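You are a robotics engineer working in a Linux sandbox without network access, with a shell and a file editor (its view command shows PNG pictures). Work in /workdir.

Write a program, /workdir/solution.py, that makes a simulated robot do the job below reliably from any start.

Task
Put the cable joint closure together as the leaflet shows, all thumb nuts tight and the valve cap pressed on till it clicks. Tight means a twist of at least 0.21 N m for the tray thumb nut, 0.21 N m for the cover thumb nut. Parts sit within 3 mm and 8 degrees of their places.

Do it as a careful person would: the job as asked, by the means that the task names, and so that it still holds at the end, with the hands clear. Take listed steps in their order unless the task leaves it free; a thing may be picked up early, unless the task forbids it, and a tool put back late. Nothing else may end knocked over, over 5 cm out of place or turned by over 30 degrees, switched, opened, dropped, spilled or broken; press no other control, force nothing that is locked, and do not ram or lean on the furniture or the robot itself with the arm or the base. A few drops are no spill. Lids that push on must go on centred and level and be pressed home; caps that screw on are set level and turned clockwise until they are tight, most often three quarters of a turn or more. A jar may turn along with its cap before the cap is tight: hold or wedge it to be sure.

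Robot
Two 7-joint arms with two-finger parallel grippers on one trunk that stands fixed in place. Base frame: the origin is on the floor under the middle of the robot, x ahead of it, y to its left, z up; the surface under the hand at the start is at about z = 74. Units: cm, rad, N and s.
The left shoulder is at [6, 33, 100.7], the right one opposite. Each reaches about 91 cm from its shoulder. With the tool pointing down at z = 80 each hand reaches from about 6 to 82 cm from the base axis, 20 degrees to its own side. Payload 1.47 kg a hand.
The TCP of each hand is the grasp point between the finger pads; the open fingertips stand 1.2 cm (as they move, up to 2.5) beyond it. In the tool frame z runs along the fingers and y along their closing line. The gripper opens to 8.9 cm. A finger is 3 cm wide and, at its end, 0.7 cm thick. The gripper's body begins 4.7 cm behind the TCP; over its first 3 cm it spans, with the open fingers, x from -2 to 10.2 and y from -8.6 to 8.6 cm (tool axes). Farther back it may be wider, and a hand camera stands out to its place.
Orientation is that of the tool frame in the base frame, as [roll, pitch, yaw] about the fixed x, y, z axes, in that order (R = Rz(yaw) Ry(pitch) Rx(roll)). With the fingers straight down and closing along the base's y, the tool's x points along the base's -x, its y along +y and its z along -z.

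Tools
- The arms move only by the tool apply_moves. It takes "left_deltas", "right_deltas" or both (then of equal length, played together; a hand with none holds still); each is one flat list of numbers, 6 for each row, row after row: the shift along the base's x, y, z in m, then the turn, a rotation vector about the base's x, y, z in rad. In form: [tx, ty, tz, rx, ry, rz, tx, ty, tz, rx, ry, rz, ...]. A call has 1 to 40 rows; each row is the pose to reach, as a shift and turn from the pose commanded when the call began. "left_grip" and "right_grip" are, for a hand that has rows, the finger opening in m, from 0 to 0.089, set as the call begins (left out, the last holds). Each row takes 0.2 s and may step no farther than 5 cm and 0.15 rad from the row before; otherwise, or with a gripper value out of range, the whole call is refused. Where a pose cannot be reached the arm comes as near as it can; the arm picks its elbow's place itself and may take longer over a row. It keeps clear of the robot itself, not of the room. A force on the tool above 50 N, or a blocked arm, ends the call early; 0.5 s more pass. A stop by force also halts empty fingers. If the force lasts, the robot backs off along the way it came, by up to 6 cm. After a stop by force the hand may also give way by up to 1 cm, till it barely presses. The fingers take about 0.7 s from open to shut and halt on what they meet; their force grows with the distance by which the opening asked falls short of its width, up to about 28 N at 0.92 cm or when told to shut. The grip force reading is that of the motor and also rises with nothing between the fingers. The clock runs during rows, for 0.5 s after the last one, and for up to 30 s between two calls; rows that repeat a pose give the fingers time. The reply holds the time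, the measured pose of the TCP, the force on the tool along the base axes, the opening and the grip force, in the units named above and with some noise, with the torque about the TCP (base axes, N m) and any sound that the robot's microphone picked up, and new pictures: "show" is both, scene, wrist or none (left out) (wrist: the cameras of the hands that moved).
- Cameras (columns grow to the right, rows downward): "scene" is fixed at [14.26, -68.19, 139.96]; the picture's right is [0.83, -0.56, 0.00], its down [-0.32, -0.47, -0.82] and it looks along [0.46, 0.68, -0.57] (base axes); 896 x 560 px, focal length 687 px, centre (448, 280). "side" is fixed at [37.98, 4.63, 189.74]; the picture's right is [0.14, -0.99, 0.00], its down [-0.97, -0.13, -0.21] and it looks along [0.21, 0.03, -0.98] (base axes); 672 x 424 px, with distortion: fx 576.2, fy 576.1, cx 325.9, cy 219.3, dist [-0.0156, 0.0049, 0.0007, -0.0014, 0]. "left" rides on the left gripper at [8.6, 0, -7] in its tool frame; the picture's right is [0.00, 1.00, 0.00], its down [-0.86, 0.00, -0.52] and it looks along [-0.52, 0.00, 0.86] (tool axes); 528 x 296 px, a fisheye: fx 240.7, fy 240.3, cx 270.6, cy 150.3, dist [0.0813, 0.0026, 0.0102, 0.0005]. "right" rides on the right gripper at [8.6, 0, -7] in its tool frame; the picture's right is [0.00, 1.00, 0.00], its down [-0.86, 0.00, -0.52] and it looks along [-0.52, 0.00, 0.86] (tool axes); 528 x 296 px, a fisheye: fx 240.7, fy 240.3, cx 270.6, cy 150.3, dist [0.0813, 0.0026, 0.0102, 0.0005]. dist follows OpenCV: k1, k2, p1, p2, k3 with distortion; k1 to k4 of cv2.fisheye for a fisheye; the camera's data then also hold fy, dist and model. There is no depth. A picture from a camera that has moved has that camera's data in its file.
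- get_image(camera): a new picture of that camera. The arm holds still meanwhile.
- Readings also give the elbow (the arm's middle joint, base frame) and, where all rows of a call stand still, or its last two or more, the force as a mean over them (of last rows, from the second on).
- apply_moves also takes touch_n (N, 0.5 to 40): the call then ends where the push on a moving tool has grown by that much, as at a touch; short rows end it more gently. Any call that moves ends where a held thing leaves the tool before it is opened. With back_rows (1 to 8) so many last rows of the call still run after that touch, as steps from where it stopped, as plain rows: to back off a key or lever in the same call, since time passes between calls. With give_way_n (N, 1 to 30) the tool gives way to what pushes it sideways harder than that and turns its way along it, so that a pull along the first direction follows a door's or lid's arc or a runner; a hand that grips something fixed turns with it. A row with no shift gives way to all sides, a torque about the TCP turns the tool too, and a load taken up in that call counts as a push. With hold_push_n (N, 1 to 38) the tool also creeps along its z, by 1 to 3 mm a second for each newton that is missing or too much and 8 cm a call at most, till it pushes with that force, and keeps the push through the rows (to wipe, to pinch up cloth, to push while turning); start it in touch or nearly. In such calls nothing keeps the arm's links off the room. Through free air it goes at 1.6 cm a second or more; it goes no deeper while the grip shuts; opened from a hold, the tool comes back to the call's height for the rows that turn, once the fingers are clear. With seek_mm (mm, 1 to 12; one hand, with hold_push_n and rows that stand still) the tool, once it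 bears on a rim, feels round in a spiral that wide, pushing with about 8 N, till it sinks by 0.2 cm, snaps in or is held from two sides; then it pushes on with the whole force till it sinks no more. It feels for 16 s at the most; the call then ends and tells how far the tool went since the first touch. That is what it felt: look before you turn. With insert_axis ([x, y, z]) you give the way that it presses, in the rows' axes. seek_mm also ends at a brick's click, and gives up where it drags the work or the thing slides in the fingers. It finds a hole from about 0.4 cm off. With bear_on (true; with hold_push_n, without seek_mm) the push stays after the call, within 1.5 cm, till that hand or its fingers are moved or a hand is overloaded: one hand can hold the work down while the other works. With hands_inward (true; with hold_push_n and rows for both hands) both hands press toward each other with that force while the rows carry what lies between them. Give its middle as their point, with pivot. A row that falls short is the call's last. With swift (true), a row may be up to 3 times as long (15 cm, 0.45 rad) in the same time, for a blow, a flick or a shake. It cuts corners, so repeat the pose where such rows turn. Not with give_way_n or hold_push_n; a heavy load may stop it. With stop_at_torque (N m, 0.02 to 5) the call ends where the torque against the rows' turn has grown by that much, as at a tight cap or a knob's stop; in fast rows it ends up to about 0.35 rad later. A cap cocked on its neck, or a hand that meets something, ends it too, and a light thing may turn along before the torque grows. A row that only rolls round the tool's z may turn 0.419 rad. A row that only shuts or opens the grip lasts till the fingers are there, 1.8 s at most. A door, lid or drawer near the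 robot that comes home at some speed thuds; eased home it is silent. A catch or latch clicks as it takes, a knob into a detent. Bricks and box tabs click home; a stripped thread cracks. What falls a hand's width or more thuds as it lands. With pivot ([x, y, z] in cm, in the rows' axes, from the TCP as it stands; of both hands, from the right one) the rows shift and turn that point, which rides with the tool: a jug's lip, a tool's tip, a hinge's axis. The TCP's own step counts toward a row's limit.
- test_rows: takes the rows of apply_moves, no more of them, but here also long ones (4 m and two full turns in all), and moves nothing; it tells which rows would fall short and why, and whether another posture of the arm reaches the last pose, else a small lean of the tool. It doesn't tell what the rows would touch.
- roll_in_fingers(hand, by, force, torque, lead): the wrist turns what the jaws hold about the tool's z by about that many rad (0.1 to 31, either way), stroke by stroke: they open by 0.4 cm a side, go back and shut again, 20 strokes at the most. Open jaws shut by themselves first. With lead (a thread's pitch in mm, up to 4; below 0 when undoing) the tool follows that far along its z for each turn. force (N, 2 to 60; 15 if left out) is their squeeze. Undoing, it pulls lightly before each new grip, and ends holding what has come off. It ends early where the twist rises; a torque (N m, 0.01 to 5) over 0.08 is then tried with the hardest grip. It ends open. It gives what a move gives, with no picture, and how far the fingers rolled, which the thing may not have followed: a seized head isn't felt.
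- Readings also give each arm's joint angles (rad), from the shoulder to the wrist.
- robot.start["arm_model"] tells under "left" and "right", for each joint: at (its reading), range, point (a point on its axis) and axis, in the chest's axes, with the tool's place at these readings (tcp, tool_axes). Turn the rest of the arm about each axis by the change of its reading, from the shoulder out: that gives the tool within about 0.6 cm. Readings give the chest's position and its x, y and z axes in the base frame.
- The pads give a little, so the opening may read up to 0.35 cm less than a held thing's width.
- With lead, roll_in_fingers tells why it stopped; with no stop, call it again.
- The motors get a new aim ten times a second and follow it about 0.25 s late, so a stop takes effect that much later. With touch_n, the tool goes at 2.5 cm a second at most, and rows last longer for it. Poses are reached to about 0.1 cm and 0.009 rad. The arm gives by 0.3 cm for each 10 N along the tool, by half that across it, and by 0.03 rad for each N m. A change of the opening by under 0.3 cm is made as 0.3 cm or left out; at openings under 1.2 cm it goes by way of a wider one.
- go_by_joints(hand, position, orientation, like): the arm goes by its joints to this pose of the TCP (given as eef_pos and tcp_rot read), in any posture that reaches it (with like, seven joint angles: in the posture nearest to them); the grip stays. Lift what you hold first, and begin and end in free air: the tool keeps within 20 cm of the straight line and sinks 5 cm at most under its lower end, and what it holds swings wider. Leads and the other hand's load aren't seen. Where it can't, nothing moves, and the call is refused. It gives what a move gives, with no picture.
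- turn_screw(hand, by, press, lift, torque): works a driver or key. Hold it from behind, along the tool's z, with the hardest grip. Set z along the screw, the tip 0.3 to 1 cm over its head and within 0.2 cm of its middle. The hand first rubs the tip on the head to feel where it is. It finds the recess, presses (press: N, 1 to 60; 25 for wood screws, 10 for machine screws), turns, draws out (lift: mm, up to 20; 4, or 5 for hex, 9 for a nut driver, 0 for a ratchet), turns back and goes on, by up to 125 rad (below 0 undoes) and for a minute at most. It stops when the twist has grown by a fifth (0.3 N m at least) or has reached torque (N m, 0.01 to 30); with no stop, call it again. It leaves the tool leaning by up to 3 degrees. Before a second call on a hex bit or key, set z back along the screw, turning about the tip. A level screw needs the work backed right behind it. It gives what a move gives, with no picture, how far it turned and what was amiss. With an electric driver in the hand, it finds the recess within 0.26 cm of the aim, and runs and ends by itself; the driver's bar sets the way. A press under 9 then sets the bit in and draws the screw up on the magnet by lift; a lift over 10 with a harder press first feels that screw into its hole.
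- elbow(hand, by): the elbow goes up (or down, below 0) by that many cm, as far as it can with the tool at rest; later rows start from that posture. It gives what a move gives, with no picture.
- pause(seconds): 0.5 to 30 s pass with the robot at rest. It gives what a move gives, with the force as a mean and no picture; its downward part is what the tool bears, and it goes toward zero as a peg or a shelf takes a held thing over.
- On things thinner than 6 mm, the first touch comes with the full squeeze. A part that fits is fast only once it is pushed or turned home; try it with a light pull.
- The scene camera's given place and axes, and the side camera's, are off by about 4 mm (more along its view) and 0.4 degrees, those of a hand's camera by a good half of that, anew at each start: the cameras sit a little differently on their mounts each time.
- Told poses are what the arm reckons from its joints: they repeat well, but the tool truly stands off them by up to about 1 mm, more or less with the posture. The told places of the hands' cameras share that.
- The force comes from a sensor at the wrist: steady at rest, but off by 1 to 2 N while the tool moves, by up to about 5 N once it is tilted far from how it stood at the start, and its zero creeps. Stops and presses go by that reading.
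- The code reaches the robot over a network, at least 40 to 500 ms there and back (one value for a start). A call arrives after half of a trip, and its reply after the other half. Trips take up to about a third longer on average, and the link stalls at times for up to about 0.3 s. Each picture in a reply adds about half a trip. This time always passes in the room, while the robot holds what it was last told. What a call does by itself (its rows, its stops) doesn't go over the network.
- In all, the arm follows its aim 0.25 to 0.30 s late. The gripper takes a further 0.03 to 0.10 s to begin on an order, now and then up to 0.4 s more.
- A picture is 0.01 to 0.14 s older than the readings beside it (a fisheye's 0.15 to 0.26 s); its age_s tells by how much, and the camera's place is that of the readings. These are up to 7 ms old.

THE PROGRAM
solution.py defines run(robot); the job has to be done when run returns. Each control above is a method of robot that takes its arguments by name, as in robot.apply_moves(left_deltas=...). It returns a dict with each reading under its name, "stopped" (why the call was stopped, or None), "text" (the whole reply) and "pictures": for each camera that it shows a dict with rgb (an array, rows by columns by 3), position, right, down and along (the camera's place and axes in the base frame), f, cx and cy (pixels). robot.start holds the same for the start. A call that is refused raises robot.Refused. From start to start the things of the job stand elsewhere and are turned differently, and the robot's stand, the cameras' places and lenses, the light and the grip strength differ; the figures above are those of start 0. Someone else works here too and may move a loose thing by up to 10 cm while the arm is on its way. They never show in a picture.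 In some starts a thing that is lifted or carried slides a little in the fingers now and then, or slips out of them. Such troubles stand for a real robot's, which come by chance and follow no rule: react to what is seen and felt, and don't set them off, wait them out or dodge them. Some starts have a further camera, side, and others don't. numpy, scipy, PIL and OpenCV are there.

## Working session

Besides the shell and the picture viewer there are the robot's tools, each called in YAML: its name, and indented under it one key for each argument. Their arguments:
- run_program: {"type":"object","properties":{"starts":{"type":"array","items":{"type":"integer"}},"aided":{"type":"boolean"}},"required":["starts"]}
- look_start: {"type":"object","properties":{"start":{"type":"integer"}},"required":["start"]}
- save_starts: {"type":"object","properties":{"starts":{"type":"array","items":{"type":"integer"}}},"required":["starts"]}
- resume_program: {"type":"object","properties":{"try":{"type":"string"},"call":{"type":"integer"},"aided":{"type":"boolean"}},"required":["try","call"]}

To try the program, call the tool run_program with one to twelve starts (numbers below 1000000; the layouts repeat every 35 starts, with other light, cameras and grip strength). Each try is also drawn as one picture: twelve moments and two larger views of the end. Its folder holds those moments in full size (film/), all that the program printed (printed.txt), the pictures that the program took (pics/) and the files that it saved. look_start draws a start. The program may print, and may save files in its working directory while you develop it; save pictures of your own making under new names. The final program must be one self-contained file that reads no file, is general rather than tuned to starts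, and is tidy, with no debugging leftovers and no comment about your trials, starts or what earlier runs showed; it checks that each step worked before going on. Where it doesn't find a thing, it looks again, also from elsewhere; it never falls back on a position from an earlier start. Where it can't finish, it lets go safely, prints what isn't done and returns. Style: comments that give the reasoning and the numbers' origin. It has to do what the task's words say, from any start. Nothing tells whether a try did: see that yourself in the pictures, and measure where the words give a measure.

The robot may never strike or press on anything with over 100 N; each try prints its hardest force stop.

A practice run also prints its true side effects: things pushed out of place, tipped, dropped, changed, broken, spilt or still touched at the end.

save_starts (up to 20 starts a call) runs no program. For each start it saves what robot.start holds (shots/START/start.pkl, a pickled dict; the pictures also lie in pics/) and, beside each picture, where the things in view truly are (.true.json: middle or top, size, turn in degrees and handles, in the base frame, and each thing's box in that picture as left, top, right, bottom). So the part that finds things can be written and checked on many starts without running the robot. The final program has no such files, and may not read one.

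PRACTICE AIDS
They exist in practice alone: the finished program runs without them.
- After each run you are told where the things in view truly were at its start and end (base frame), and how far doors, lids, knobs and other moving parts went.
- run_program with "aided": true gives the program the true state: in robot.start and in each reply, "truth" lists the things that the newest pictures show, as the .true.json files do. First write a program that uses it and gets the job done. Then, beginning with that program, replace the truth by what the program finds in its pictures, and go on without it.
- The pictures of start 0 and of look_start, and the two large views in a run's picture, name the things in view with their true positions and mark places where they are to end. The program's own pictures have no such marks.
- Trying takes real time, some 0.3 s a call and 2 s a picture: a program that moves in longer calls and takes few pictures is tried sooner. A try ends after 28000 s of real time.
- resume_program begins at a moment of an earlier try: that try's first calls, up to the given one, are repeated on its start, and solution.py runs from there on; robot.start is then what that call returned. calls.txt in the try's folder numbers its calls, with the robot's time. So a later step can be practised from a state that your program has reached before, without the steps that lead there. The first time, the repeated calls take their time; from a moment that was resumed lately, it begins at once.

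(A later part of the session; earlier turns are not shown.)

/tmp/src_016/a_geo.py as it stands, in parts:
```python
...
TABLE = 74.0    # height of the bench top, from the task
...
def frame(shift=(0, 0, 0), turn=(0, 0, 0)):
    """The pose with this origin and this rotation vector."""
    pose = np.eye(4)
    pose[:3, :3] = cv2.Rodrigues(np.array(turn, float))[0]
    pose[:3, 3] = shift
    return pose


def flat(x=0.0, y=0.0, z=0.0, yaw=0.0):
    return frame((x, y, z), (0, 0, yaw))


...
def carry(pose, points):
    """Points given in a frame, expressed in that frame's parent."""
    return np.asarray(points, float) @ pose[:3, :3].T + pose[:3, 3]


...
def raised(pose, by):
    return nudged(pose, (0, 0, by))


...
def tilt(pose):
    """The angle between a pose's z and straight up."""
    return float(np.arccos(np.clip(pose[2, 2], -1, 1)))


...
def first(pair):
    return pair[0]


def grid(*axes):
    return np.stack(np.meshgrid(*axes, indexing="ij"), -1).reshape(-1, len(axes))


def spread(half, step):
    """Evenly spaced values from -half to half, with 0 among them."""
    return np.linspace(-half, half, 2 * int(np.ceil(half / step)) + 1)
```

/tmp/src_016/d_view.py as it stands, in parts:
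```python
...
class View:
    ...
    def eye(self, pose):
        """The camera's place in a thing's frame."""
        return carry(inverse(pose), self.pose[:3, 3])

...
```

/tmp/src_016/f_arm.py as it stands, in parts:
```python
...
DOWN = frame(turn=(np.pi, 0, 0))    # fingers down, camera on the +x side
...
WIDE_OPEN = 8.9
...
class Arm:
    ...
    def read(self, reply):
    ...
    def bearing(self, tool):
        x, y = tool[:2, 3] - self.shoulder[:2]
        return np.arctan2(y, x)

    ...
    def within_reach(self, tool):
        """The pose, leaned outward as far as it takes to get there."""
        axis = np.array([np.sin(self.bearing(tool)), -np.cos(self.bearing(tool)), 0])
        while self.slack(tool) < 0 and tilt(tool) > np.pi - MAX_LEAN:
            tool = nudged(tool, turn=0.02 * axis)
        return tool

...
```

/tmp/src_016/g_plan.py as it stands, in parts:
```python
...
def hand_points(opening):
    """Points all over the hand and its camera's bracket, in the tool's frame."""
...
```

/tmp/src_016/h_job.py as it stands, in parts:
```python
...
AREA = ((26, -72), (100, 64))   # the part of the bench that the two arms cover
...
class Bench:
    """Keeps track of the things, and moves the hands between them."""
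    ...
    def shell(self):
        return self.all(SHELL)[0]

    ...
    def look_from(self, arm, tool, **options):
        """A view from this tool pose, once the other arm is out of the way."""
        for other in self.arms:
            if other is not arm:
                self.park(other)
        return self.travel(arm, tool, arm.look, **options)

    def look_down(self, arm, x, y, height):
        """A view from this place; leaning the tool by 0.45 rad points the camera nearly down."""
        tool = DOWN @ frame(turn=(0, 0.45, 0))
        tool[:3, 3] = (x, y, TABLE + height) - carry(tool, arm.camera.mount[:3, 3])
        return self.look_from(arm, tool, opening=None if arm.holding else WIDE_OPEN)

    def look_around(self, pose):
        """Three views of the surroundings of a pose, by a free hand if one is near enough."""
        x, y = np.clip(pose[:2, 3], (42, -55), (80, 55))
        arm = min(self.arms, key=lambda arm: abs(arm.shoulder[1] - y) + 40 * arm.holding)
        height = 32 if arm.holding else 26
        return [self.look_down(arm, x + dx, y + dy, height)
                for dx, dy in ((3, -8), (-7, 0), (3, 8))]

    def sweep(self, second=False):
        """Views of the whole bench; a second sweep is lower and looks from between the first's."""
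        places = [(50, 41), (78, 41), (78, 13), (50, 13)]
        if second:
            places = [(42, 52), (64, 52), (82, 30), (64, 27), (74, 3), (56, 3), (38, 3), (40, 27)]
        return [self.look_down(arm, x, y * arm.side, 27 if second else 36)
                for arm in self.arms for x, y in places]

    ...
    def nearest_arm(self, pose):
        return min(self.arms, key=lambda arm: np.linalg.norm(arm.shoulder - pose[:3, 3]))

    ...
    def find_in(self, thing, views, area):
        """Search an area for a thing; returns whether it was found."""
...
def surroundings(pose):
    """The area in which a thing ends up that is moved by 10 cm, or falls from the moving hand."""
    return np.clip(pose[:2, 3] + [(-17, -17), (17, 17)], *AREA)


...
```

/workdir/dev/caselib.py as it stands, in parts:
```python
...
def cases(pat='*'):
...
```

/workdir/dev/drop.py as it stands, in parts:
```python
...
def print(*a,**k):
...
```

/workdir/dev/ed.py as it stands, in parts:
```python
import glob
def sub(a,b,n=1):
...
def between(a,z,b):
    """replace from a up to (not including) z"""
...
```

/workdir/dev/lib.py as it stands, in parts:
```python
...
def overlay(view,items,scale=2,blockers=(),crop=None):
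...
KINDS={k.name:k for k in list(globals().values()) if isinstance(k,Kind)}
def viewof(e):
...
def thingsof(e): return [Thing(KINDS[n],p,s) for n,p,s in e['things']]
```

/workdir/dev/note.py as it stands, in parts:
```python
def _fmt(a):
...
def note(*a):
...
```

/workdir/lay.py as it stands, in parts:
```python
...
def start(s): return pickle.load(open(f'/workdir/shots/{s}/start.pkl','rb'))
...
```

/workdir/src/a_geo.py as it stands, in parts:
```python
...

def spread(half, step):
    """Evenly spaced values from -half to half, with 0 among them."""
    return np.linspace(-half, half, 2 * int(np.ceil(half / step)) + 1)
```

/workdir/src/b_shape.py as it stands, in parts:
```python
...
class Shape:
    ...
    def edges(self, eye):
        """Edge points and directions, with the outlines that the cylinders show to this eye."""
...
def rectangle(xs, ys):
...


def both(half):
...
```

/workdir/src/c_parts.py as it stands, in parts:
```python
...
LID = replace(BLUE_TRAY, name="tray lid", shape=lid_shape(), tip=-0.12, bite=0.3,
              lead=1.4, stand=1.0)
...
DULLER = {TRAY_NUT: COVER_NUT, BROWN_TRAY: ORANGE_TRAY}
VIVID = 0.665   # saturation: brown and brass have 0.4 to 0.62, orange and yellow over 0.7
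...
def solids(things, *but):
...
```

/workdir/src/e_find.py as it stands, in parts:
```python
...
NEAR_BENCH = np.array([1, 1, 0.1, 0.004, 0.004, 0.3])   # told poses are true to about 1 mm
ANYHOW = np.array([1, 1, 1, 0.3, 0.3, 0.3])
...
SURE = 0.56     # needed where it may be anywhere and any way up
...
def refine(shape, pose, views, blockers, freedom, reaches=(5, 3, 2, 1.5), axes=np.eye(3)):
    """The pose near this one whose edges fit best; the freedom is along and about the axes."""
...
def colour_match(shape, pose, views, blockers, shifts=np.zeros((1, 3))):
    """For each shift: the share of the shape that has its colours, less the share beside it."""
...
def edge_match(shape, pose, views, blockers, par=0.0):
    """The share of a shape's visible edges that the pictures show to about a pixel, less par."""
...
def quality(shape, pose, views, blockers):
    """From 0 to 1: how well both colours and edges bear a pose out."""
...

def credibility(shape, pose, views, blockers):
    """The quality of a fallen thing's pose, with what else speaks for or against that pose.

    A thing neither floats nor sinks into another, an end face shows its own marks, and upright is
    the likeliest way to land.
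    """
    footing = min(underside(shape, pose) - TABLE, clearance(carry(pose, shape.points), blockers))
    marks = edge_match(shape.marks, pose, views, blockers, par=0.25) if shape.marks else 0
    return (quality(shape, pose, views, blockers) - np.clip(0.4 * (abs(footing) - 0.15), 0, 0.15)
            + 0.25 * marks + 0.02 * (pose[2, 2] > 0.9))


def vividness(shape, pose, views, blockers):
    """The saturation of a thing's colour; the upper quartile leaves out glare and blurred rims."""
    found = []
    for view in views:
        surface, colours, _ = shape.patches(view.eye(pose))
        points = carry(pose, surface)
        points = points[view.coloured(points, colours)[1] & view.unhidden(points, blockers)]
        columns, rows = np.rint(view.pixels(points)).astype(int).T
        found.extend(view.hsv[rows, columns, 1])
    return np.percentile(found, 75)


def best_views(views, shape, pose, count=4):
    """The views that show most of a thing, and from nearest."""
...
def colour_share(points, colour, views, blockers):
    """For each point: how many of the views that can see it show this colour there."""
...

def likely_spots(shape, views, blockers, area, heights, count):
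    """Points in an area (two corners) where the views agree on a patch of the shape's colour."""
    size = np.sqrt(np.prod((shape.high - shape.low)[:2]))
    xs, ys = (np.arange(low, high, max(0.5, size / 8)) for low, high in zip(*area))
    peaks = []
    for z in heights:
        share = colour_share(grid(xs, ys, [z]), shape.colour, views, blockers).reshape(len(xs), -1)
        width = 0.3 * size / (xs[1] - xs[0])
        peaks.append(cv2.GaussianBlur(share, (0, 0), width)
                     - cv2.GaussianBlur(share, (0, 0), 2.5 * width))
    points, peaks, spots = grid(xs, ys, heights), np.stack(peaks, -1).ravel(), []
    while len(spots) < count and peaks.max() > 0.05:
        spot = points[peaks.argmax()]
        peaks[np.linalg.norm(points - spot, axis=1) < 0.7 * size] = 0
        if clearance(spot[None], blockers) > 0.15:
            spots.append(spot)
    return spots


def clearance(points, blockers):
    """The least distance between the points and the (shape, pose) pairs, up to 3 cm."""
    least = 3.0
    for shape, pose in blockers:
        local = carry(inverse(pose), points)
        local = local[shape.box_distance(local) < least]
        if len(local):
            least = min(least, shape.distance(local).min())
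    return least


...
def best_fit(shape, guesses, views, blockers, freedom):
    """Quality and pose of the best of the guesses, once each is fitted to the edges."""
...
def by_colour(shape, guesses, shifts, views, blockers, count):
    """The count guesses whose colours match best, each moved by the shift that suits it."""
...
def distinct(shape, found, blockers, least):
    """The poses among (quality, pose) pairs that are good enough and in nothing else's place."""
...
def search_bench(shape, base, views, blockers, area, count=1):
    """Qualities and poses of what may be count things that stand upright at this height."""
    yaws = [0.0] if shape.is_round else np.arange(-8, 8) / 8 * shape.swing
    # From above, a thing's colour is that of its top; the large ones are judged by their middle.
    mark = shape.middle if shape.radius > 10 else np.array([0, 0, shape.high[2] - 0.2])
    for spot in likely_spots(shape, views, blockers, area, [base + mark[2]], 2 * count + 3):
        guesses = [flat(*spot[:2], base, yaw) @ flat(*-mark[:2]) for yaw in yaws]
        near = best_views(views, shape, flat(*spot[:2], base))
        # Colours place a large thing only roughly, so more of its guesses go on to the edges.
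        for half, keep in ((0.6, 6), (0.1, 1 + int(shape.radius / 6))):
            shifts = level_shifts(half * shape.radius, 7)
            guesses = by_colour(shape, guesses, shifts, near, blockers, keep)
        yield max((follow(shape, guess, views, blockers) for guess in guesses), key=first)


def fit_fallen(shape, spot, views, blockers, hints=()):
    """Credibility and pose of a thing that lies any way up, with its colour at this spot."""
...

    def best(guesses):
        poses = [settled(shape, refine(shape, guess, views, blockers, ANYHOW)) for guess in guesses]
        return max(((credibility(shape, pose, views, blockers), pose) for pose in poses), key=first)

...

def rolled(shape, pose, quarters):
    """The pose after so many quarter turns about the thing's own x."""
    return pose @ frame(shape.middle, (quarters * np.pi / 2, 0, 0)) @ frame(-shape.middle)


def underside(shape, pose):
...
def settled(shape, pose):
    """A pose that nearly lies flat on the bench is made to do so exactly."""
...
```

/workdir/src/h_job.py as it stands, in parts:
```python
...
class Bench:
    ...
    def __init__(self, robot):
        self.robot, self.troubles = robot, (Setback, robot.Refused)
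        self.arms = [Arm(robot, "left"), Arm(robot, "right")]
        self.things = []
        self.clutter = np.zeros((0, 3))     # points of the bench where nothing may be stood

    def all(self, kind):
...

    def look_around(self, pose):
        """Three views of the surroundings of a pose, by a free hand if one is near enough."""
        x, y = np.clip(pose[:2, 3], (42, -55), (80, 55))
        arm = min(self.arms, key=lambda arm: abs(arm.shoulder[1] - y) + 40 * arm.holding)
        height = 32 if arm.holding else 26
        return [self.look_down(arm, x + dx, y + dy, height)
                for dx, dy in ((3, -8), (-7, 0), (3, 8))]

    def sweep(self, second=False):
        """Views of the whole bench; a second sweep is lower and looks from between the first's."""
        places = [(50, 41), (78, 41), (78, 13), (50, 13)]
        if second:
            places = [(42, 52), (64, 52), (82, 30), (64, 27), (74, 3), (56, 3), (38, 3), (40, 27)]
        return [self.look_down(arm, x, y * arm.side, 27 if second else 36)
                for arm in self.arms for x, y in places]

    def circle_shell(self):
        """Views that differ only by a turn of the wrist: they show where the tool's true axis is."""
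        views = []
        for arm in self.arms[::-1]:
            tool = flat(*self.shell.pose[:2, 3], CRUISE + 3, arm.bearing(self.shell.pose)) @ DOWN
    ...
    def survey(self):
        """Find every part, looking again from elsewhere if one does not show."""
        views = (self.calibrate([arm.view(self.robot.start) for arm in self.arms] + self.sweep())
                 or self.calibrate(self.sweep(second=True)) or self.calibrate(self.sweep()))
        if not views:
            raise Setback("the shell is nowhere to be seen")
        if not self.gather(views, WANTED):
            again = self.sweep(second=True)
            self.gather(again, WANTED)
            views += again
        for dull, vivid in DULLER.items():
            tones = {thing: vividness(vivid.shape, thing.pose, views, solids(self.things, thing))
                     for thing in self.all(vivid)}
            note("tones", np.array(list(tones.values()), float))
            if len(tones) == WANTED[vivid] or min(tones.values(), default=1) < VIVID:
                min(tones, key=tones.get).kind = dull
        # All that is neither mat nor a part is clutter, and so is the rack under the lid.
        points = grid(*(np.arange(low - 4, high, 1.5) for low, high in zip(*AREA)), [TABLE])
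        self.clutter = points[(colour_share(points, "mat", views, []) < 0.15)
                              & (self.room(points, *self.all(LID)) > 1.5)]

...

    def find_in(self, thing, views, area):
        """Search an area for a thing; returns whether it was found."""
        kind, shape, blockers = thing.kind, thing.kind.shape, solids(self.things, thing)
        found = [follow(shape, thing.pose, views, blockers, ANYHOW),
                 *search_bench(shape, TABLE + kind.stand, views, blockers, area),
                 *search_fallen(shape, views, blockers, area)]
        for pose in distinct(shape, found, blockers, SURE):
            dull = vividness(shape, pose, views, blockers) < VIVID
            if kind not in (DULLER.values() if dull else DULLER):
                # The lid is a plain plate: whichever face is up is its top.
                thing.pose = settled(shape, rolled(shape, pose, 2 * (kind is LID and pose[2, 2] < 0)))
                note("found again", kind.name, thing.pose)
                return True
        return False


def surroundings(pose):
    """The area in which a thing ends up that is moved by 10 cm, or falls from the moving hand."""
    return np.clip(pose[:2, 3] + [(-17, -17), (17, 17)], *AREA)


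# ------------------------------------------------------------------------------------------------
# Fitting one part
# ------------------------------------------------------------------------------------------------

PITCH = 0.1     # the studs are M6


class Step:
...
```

```bash
cd /workdir; python3 - <<'E'
exec(open('/workdir/dev/ed.py').read())
between('def spread(half, step):',None,'')
between('''    def look_around(self, pose):''','''    def sweep(self''','''    def look_around(self, pose):
        """Four views of the surroundings of a pose, far enough apart to see behind the shell."""
        x, y = np.clip(pose[:2, 3], (46, -50), (72, 50))
        return [self.look_down(self.nearest_arm(pose), x + dx, y + dy, 29)
                for dx, dy in rectangle(both(12), both(8))]

    def look_closely(self, thing, pose):
        """Views of a thing from three sides, as near as it and the things around it allow."""
        arm, shape, blockers = self.nearest_arm(pose), thing.kind.shape, solids(self.things, thing)
        above = np.r_[carry(pose, shape.middle)[:2], carry(pose, shape.points)[:, 2].max() + 3.5]
        hand, views = hand_points(WIDE_OPEN), []
        for yaw in (-2.1, 0, 2.1):
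            tools = (arm.within_reach(raised(flat(*above, arm.bearing(pose) + yaw) @ DOWN, height))
                     for height in np.arange(shape.radius - 1, 30))
            tool = next((tool for tool in tools if clearance(carry(tool, hand), blockers) > 1.5), None)
            if tool is not None:
                views.append(self.look_from(arm, tool))
        return views

''')
between('''    def find_in(self, thing, views, area):''','''def surroundings(pose):''','''    def find_in(self, thing, views, area):
        """Search an area for a thing and look closely at what may be it; returns whether it was."""
        kind, shape, blockers = thing.kind, thing.kind.shape, solids(self.things, thing)
        spots = likely_spots(shape, views, blockers, area, TABLE + np.arange(0.8, 12, 0.8), 5)
        found = [*search_bench(shape, TABLE + kind.stand, views, blockers, area),
                 *(fit_fallen(shape, spot, views, blockers) for spot in spots)]
        found = [(score, pose) for score, pose in found if not self.was_there(shape, pose)]
        for rough in distinct(shape, found, blockers, 0.35)[:3]:
            close = best_views(self.look_closely(thing, rough) + views, shape, rough)
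            score, pose = fit_fallen(shape, carry(rough, shape.heart), close, blockers, [rough])
            note("close", score, pose)
            if not distinct(shape, [(score, pose)], blockers, SURE):
                continue
            if kind not in (DULLER.values() if vividness(shape, pose, close, blockers) < VIVID else DULLER):
                # The lid is a plain plate: whichever face is up is its top.
                thing.pose = rolled(shape, pose, 2 * (kind is LID and pose[2, 2] < 0))
                note("found again", kind.name, thing.pose)
                return True
        return False

    def was_there(self, shape, pose):
        """Whether something of this colour, and not one of the parts, lay here from the start."""
        views, parts = self.at_first
        return (clearance(carry(pose, [shape.middle]), [part for part in parts if part[0] is shape]) > 2.5
                and colour_match(shape, pose, best_views(views, shape, pose), parts)[0] > 0.35)


''')
sub('''        self.things = []
        self.clutter =''','''        self.things = []
        self.at_first = [], []              # the first views, and the parts as they lay in them
        self.clutter =''')
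sub('''        # All that is neither mat nor a part is clutter''','''        self.at_first = views, solids(self.things)
        # All that is neither mat nor a part is clutter''')
sub('''    """The area in which a thing ends up that is moved by 10 cm, or falls from the moving hand."""
    return np.clip(pose[:2, 3] + [(-17, -17), (17, 17)], *AREA)''','''    """The area in which a thing ends up that is moved by 10 cm, or falls and bounces."""
    return np.clip(pose[:2, 3] + [(-21, -21), (21, 21)], *AREA)''')
E
cat > rough.py <<'E'
exec(open('dev/caselib.py').read())
part=int(sys.argv[1]); only=sys.argv[3:]
for i,(name,D,es,T,th,tr) in enumerate(cases(sys.argv[2])):
    if (name not in only) if only else i%2!=part: continue
    t0=time.time(); V=[viewof(e) for e in es]; b=Bench.__new__(Bench); b.things=T
    e0=next(iter(D['cases'].values()))[0]
    b.at_first=[viewof({**e,'cams':e0['cams']}) for e in D['survey']],[(t.kind.shape,t.pose) for t in thingsof(e0)]
    shape,bl,area=th.kind.shape,solids(T,th),surroundings(th.pose)
    spots = likely_spots(shape, V, bl, area, TABLE + np.arange(0.8, 12, 0.8), 5)
    found = [*search_bench(shape, TABLE + th.kind.stand, V, bl, area),*(fit_fallen(shape, s, V, bl) for s in spots)]
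    f2=[(s,p) for s,p in found if not b.was_there(shape,p)]
    sc={id(p):s for s,p in found}
    print(name,th.kind.name[:9],tr and tr['tilt'],'old',len(found)-len(f2),' | '.join('%.2f d%.1f t%.0f'%(sc[id(p)],np.linalg.norm(carry(p,shape.middle)-(tr['centre'] if tr else th.pose[:3,3])),np.degrees(tilt(p))) for p in distinct(shape,f2,bl,0.35)[:3]),'spot%.1f'%min([99]+[np.linalg.norm(s-tr['centre']) for s in spots if tr]),'%.0fs'%(time.time()-t0),flush=True)
E
export OMP_NUM_THREADS=1; (timeout 570 python3 rough.py 0 '016*' >/tmp/a 2>&1 & timeout 570 python3 rough.py 1 '016*' > /tmp/b 2>&1; wait); sort -V /tmp/a /tmp/b
```

```text
212@27 blanking  180 old 0  spot1.7 22s
212@116 cable sea 90 old 2 0.76 d0.1 t90 spot0.8 11s
212@218 cable sea 0 old 6 0.50 d24.0 t148 spot0.7 18s
212@347 cartridge 90 old 0 0.50 d30.2 t56 | 0.40 d22.5 t24 spot15.2 7s
212@487 blue tray 0 old 0 1.08 d0.1 t0 | 0.48 d2.6 t79 spot0.8 15s
212@511 orange tr 106 old 2  spot4.8 13s
212@1002 cover thu 180 old 0 0.89 d0.1 t180 spot0.1 8s
212@1663 cover thu 180 old 0 0.85 d23.1 t180 | 0.50 d6.2 t0 spot4.4 8s
214@26 blanking  90 old 0 0.85 d0.1 t90 spot0.6 13s
214@61 cable sea 90 old 1 0.76 d0.0 t90 | 0.56 d16.0 t153 spot1.2 21s
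214@129 cable sea 180 old 7 0.79 d31.4 t53 spot11.6 17s
214@170 blanking  0 old 0 0.81 d24.6 t2 | 0.67 d0.1 t2 spot1.1 20s
214@300 cartridge 90 old 3 0.90 d0.1 t90 spot2.2 7s
214@378 earth lin 69 old 0 0.45 d2.3 t58 spot0.9 15s
214@412 blue tray 15 old 1 0.70 d0.7 t31 spot3.8 14s
214@505 orange tr 90 old 2  spot2.3 15s
214@963 cover thu 90 old 0 0.78 d0.1 t90 | 0.58 d19.8 t36 spot0.4 7s
214@1024 cover thu 90 old 0 0.88 d7.8 t5 | 0.52 d2.9 t137 | 0.44 d8.6 t176 spot2.7 7s
214@1171 cover thu 90 old 0 0.86 d22.1 t0 spot22.1 8s
215@25 blanking  0 old 0 0.90 d0.1 t1 | 0.37 d23.5 t26 spot0.9 20s
215@45 cable sea 22 old 7 0.61 d1.1 t88 | 0.57 d25.8 t101 spot1.3 17s
215@120 cable sea 90 old 8  spot8.3 18s
215@155 blanking  90 old 0 0.98 d0.1 t90 spot0.7 20s
215@229 cartridge 90 old 1 0.59 d22.4 t30 | 0.43 d18.2 t32 spot13.6 5s
215@264 earth lin 92 old 0 0.78 d0.1 t90 spot0.3 11s
215@303 blue tray 56 old 2 0.49 d1.5 t62 spot3.4 13s
215@879 cover thu 36 old 0 0.84 d0.1 t33 spot0.5 7s
215@913 cover thu 0 old 0 0.85 d0.1 t0 | 0.56 d10.4 t147 spot0.2 6s
215@942 cover thu None old 0 0.88 d14.2 t0 | 0.71 d27.9 t117 spot99.0 7s
216@26 blanking  100 old 0 0.80 d0.1 t100 spot1.0 16s
216@85 cable sea 108 old 6 0.36 d22.4 t83 spot1.0 13s
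216@427 earth lin 92 old 0 0.63 d0.4 t94 spot0.8 11s
216@518 blue tray 0 old 4 0.37 d5.6 t36 spot2.7 12s
216@1076 cover thu 0 old 0 0.82 d0.1 t0 spot0.2 8s
216@1206 cover thu 180 old 0 0.85 d0.0 t180 spot0.3 8s
216@1293 cover thu None old 0 0.83 d10.2 t35 | 0.74 d12.3 t180 spot99.0 8s
216@1392 valve cap None old 0 0.91 d11.0 t0 | 0.51 d21.5 t34 | 0.48 d31.7 t0 spot99.0 6s
```

```bash
cd /workdir; python3 - <<'E'
exec(open('/workdir/dev/ed.py').read())
sub('''def likely_spots(shape, views, blockers, area, heights, count):
    """Points in an area (two corners) where the views agree on a patch of the shape's colour."""''','''def likely_spots(shape, views, blockers, area, heights):
    """Points in an area (two corners) where the views agree on the shape's colour, best first."""''')
between('''    points, peaks, spots = grid(xs, ys, heights)''','''def clearance(''','''    points, peaks = grid(xs, ys, heights), np.stack(peaks, -1).ravel()
    while peaks.max() > 0.05:
        spot = points[peaks.argmax()]
        peaks[np.linalg.norm(points - spot, axis=1) < 0.7 * size] = 0
        # It is not within another thing, and it rests on the bench or near another thing.
        room = clearance(spot[None], blockers)
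        if room > 0.15 and (room < 2.5 or spot[2] < TABLE + 1.8 * shape.radius):
            yield spot


''')
sub('''    for spot in likely_spots(shape, views, blockers, area, [base + mark[2]], 2 * count + 3):
''','''    spots = likely_spots(shape, views, blockers, area, [base + mark[2]])
    for spot in itertools.islice(spots, 2 * count + 3):
''')
sub('''        spots = likely_spots(shape, views, blockers, area, TABLE + np.arange(0.8, 12, 0.8), 5)
        found = [*search_bench(shape, TABLE + kind.stand, views, blockers, area),
                 *(fit_fallen(shape, spot, views, blockers) for spot in spots)]
        found = [(score, pose) for score, pose in found if not self.was_there(shape, pose)]
        for rough in distinct(shape, found, blockers, 0.35)[:3]:
''','''        for rough in self.sightings(thing, views, area)[:3]:
''')
sub('''            if not distinct(shape, [(score, pose)], blockers, SURE):
''','''            if not distinct(shape, [(score, pose)], alike(shape, blockers), SURE):
''')
between('''    def was_there(self''','''def surroundings(pose):''','''    def sightings(self, thing, views, area):
        """Rough poses of what may be a thing, the likeliest first."""
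        shape, blockers = thing.kind.shape, solids(self.things, thing)
        first_views, parts = self.at_first

        def is_new(spot):
            """Whether this is not something else of the same colour, that lay here all along."""
            points = spot + grid(*[np.linspace(-0.3, 0.3, 4) * shape.radius] * 2, [0])
            then, now = (colour_share(points, shape.colour, *seen).mean()
                         for seen in ((first_views, parts), (views, blockers)))
            return then < 0.6 * now or clearance(spot[None], alike(shape, parts)) < 1.5

        spots = likely_spots(shape, views, blockers, area, TABLE + np.arange(0.8, 12, 0.8))
        found = [fit_fallen(shape, spot, views, blockers)
                 for spot in itertools.islice(filter(is_new, spots), 4)]
        upright = search_bench(shape, TABLE + thing.kind.stand, views, blockers, area)
        found += [(score, pose) for score, pose in upright if is_new(carry(pose, shape.heart))]
        return distinct(shape, found, alike(shape, blockers), 0.35)


def alike(shape, blockers):
    """Those of the (shape, pose) pairs that could be taken for this shape."""
    return [other for other in blockers if other[0].colour == shape.colour]


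''')
E
cat > rough.py <<'E'
exec(open('dev/caselib.py').read())
part=int(sys.argv[1]); only=sys.argv[3:]
for i,(name,D,es,T,th,tr) in enumerate(c for c in cases(sys.argv[2]) if not only or c[0] in only):
    if i%2!=part: continue
    t0=time.time(); V=[viewof(e) for e in es]; b=Bench.__new__(Bench); b.things=T
    e0=next(iter(D['cases'].values()))[0]
    b.at_first=[viewof({**e,'cams':e0['cams']}) for e in D['survey']],[(t.kind.shape,t.pose) for t in thingsof(e0)]
    shape,bl,area=th.kind.shape,solids(T,th),surroundings(th.pose)
    P=b.sightings(th,V,area)[:3]
    print(name,th.kind.name[:9],tr and tr['tilt'],' | '.join('%.2f d%.1f t%.0f'%(credibility(shape,p,V,bl),np.linalg.norm(carry(p,shape.middle)-(tr['centre'] if tr else th.pose[:3,3])),np.degrees(tilt(p))) for p in P),'%.0fs'%(time.time()-t0),flush=True)
E
cat > r2.sh <<'E'
export OMP_NUM_THREADS=1; s=$1; shift
(timeout 570 python3 $s 0 "$@" >/tmp/a 2>&1 & timeout 570 python3 $s 1 "$@" > /tmp/b 2>&1; wait); cat /tmp/a /tmp/b
E
chmod +x r2.sh; ./r2.sh rough.py '016*' 212@27 212@218 212@347 212@511 214@129 214@378 214@412 214@505 215@45 215@120 215@229 215@303 216@85 216@427 216@518
```

```text
212@27 blanking  180 0.80 d0.1 t180 17s
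212@347 cartridge 90 0.89 d0.1 t90 | 0.40 d22.5 t24 7s
214@129 cable sea 180 0.79 d31.4 t53 | 0.63 d32.6 t58 | 0.57 d19.4 t150 12s
214@412 blue tray 15 0.70 d0.7 t31 12s
215@45 cable sea 22 0.85 d0.1 t22 | 0.57 d25.8 t101 | 0.55 d3.8 t157 13s
215@229 cartridge 90 0.74 d0.1 t90 | 0.47 d19.5 t84 | 0.40 d22.5 t0 5s
216@85 cable sea 108 0.82 d0.2 t108 12s
216@518 blue tray 0 0.89 d0.1 t0 | 0.37 d5.6 t36 9s
212@218 cable sea 0 0.69 d0.3 t11 | 0.42 d2.4 t0 15s
212@511 orange tr 106 0.61 d0.4 t64 | 0.41 d19.0 t8 10s
214@378 earth lin 69 0.52 d0.5 t64 | 0.42 d3.2 t98 11s
214@505 orange tr 90 0.49 d3.5 t0 | 0.38 d2.3 t174 12s
215@120 cable sea 90 0.53 d17.0 t81 | 0.52 d15.8 t160 | 0.37 d8.7 t0 15s
215@303 blue tray 56 0.49 d1.5 t62 10s
216@427 earth lin 92 0.68 d0.2 t93 10s
```

```bash
cd /workdir; cat > showcase.py <<'E'
exec(open('dev/caselib.py').read())
rows=[]
for name,D,es,T,th,tr in cases(sys.argv[1]):
    if name not in sys.argv[2:]: continue
    V=[viewof(e) for e in es]; b=Bench.__new__(Bench); b.things=T
    e0=next(iter(D['cases'].values()))[0]
    b.at_first=[viewof({**e,'cams':e0['cams']}) for e in D['survey']],[(t.kind.shape,t.pose) for t in thingsof(e0)]
    P=b.sightings(th,V,surroundings(th.pose))[:3]; print([_fmt(p) for p in P],tr)
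    rows.append(np.hstack([overlay(v,[(th.kind.shape,p) for p in P],1,solids(T,th)) for v in V[:3]]))
cv2.imwrite('v/m.png',np.vstack(rows))
E
python3 showcase.py '016*' 214@129 214@505 215@303
```

```text
['<76.44,-22.26,75.94 y81.5 t53.3>', '<76.77,15.25,78.00 y1.8 t57.6>', '<51.42,-23.11,77.06 y21.9 t149.9>'] {'name': 'cable seal', 'centre': [52.2, -4.3, 76.5], 'size': [2.0, 3.2, 3.3], 'yaw': 88.0, 'tilt': 180, 'foot_top_z': [74.8, 78.1]}
['<67.72,4.76,74.00 y76.6 t0.0>', '<67.82,4.59,76.87 y76.7 t174.2>'] {'name': 'splice tray', 'centre': [65.9, 5.3, 77.5], 'size': [14.0, 5.4, 1.0], 'yaw': -104.0, 'tilt': 90, 'foot_top_z': [74.8, 80.2]}
['<55.59,12.09,78.53 y-93.0 t62.0>'] {'name': 'splice tray', 'centre': [55.1, 12.0, 77.3], 'size': [14.0, 5.4, 1.0], 'yaw': -98.0, 'tilt': 56, 'foot_top_z': [74.8, 79.8]}
```

View /workdir/v/m.png

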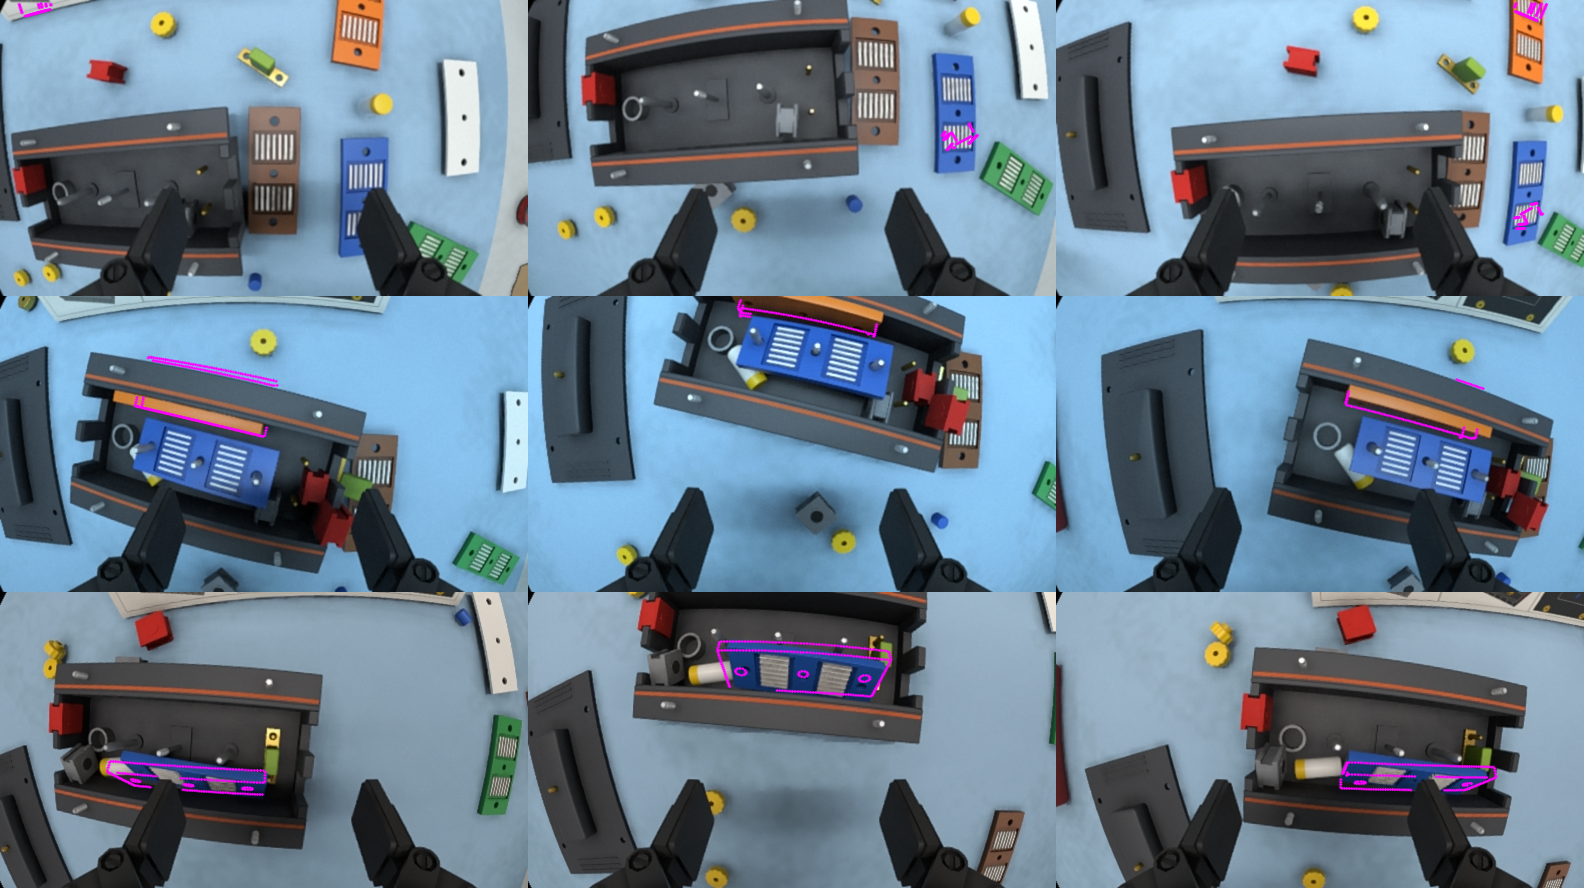

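```bash
cd /workdir; python3 - <<'E'
exec(open('/workdir/dev/ed.py').read())
between('def credibility(','def vividness(','''def credibility(shape, pose, views, blockers):
    """The quality of a fallen thing's pose, less a fine if it would float or be sunk in."""
    footing = min(underside(shape, pose) - TABLE, clearance(carry(pose, shape.points), blockers))
    return quality(shape, pose, views, blockers) - np.clip(0.3 * (abs(footing) - 0.15), 0, 0.12)


''')
between('''    def best(guesses):
        poses = [settled(''','''def rolled(''','''    def fitted(guess):
        pose = settled(shape, refine(shape, guess, views, blockers, ANYHOW, (8, 5, 3, 2, 1.5)))
        return credibility(shape, pose, views, blockers), pose

    def with_marks(fit):
        marks = edge_match(shape.marks, fit[1], views, blockers, par=0.25) if shape.marks else 0
        return fit[0] + 0.25 * marks + 0.02 * (fit[1][2, 2] > 0.9)     # upright is the likeliest

    # The best few ways are varied in steps of 12 degrees, and the best of those fitted to edges.
    finer = [guess @ frame(shape.middle, turn) @ frame(-shape.middle)
             for guess in by_colour(shape, guesses, shifts, views, blockers, 10)
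             for turn in 0.2 * np.r_[np.zeros((1, 3)), np.eye(3), -np.eye(3)]]
    guesses = [by_colour(shape, finer[start:start + 7], shifts / 2.5, views, blockers, 1)[0]
               for start in range(0, len(finer), 7)]
    _, pose = max(map(fitted, [*hints, *guesses]), key=first)
    # Most parts look much alike from either end, so the best fit is tried turned over as well.
    return max((fitted(rolled(shape, pose, quarters)) for quarters in range(4)), key=with_marks)


''')
sub("filter(is_new, spots), 4)]","filter(is_new, spots), 6)]")
sub("self.sightings(thing, views, area)[:3]","self.sightings(thing, views, area)[:4]")
E
./r2.sh rough.py '016*' 212@27 212@218 212@347 212@511 214@129 214@378 214@412 214@505 215@45 215@120 215@229 215@303 216@85 216@427 216@518
```

```text
212@27 blanking  180 0.67 d0.1 t0 32s
212@347 cartridge 90 0.89 d0.1 t90 | 0.62 d19.2 t63 | 0.44 d23.1 t46 13s
214@129 cable sea 180 0.67 d31.3 t141 | 0.60 d0.7 t13 | 0.59 d32.7 t33 21s
214@412 blue tray 15 0.88 d0.1 t15 22s
215@45 cable sea 22 0.83 d0.1 t22 | 0.58 d29.2 t45 26s
215@229 cartridge 90 0.76 d0.1 t91 | 0.46 d18.6 t25 | 0.38 d22.5 t0 11s
216@85 cable sea 108 0.79 d0.2 t108 22s
216@518 blue tray 0 0.48 d5.5 t0 | 0.44 d5.0 t20 15s
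212@218 cable sea 0 0.74 d0.0 t2 | 0.64 d3.1 t166 | 0.52 d22.1 t149 32s
212@511 orange tr 106 0.90 d0.0 t106 | 0.47 d19.7 t25 18s
214@378 earth lin 69 0.62 d0.2 t68 | 0.45 d1.8 t65 20s
214@505 orange tr 90 0.62 d0.5 t76 | 0.50 d3.5 t0 | 0.44 d5.1 t19 19s
215@120 cable sea 90 0.53 d17.2 t85 | 0.38 d8.7 t0 | 0.48 d9.1 t176 27s
215@303 blue tray 56 0.81 d0.1 t56 17s
216@427 earth lin 92 0.75 d0.2 t89 | 0.52 d3.0 t117 21s
```

```bash
cd /workdir; python3 - <<'E'
exec(open('/workdir/dev/ed.py').read())
sub("refine(shape, guess, views, blockers, ANYHOW, (8, 5, 3, 2, 1.5)))","refine(shape, guess, views, blockers, ANYHOW))")
E
./r2.sh rough.py '016*' 212@27 212@218 212@511 214@129 214@378 214@412 214@505 215@303  216@427 216@518
```

```text
212@27 blanking  180 0.67 d0.1 t0 31s
212@511 orange tr 106 0.90 d0.0 t106 | 0.59 d6.5 t3 | 0.51 d19.6 t23 17s
214@378 earth lin 69 0.62 d0.1 t68 | 0.43 d1.8 t65 | 0.37 d3.7 t90 20s
214@505 orange tr 90 0.50 d3.5 t0 | 0.54 d0.3 t69 21s
216@427 earth lin 92 0.76 d0.8 t119 | 0.55 d3.1 t117 22s
212@218 cable sea 0 0.75 d0.2 t7 | 0.59 d3.1 t161 | 0.53 d21.8 t147 29s
214@129 cable sea 180 0.64 d31.3 t126 | 0.59 d32.7 t33 | 0.55 d19.5 t145 22s
214@412 blue tray 15 0.88 d0.1 t15 23s
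215@303 blue tray 56 0.81 d0.1 t56 17s
216@518 blue tray 0 0.48 d5.5 t0 | 0.46 d5.0 t19 16s
```

```bash
cd /workdir; python3 - <<'E'
exec(open('dev/caselib.py').read())
for name,D,es,T,th,tr in cases('016_start212'):
    if name!='212@27': continue
    V=[viewof(e) for e in es]; shape=th.kind.shape; bl=solids(T,th)
    s,p=fit_fallen(shape,np.array(tr['centre'])+(0,0,1.3),V,bl)
    for q in range(4):
        r=refine(shape,rolled(shape,p,q),V,bl,ANYHOW); st=settled(shape,r)
        print(q,_fmt(r),_fmt(st),'q %.2f %.2f'%(quality(shape,r,V,bl),quality(shape,st,V,bl)),'cred %.2f'%credibility(shape,st,V,bl),'marks %.2f'%edge_match(shape.marks,st,V,bl,par=0.25))
print()
for r,e,t,d in pickle.load(open('v/seals.pkl','rb')):
    if not(t['tilt']>170 or t['tilt']<3 and d>17.5): continue
    v=viewof(e); T=thingsof(e); shape=KINDS[t['name']].shape; bl=solids(T[:1])
    P=flat(*t['centre'],np.radians(t['yaw']))@frame(-shape.middle); o=[]
    for q in (0,2):
        s,p=best_fit(shape,[rolled(shape,P,q)],[v],bl,NEAR_BENCH); o.append('%.2f m%+.2f'%(s,edge_match(shape.marks,p,[v],bl,par=0.25)))
    print(t['name'][:5],t['tilt'],round(d),*o,sep=' | ')
E
```

```text
0 <67.53,1.70,77.22 y151.0 t178.8> <67.56,1.73,77.38 y151.0 t180.0> q 0.84 0.84 cred 0.75 marks 0.29
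1 <68.47,3.33,75.65 y150.6 t90.7> <68.47,3.33,75.57 y150.6 t90.0> q 0.71 0.72 cred 0.70 marks -0.04
2 <67.56,1.68,73.67 y151.2 t1.0> <67.56,1.68,73.67 y151.2 t1.0> q 0.82 0.82 cred 0.72 marks 0.00
3 <66.73,0.21,75.59 y151.8 t85.7> <66.73,0.21,75.57 y151.8 t90.0> q 0.69 0.70 cred 0.67 marks 0.00

blank | 180 | 13 | 0.76 m+0.00 | 0.80 m+0.46
blank | 180 | 13 | 0.76 m+0.00 | 0.77 m+0.37
blank | 180 | 14 | 0.84 m+0.00 | 0.86 m+0.50
blank | 180 | 15 | 0.75 m+0.00 | 0.76 m+0.24
cable | 180 | 15 | 0.52 m+0.00 | 0.57 m+0.36
blank | 0 | 18 | 0.85 m+0.00 | 0.80 m-0.18
blank | 0 | 18 | 0.88 m+0.00 | 0.82 m-0.18
blank | 0 | 19 | 0.85 m+0.00 | 0.80 m-0.17
cable | 180 | 19 | 0.52 m+0.00 | 0.57 m+0.51
blank | 180 | 19 | 0.80 m+0.00 | 0.80 m+0.42
blank | 0 | 19 | 0.65 m+0.00 | 0.55 m-0.08
blank | 0 | 20 | 0.87 m+0.00 | 0.81 m-0.18
cable | 180 | 20 | 0.09 m+0.00 | 0.08 m+0.00
blank | 0 | 20 | 0.61 m+0.00 | 0.52 m-0.17
blank | 0 | 20 | 0.66 m+0.00 | 0.54 m-0.17
cable | 180 | 21 | 0.53 m+0.00 | 0.59 m+0.40
blank | 0 | 21 | 0.78 m+0.00 | 0.71 m-0.18
cable | 180 | 21 | 0.54 m+0.00 | 0.47 m+0.19
```

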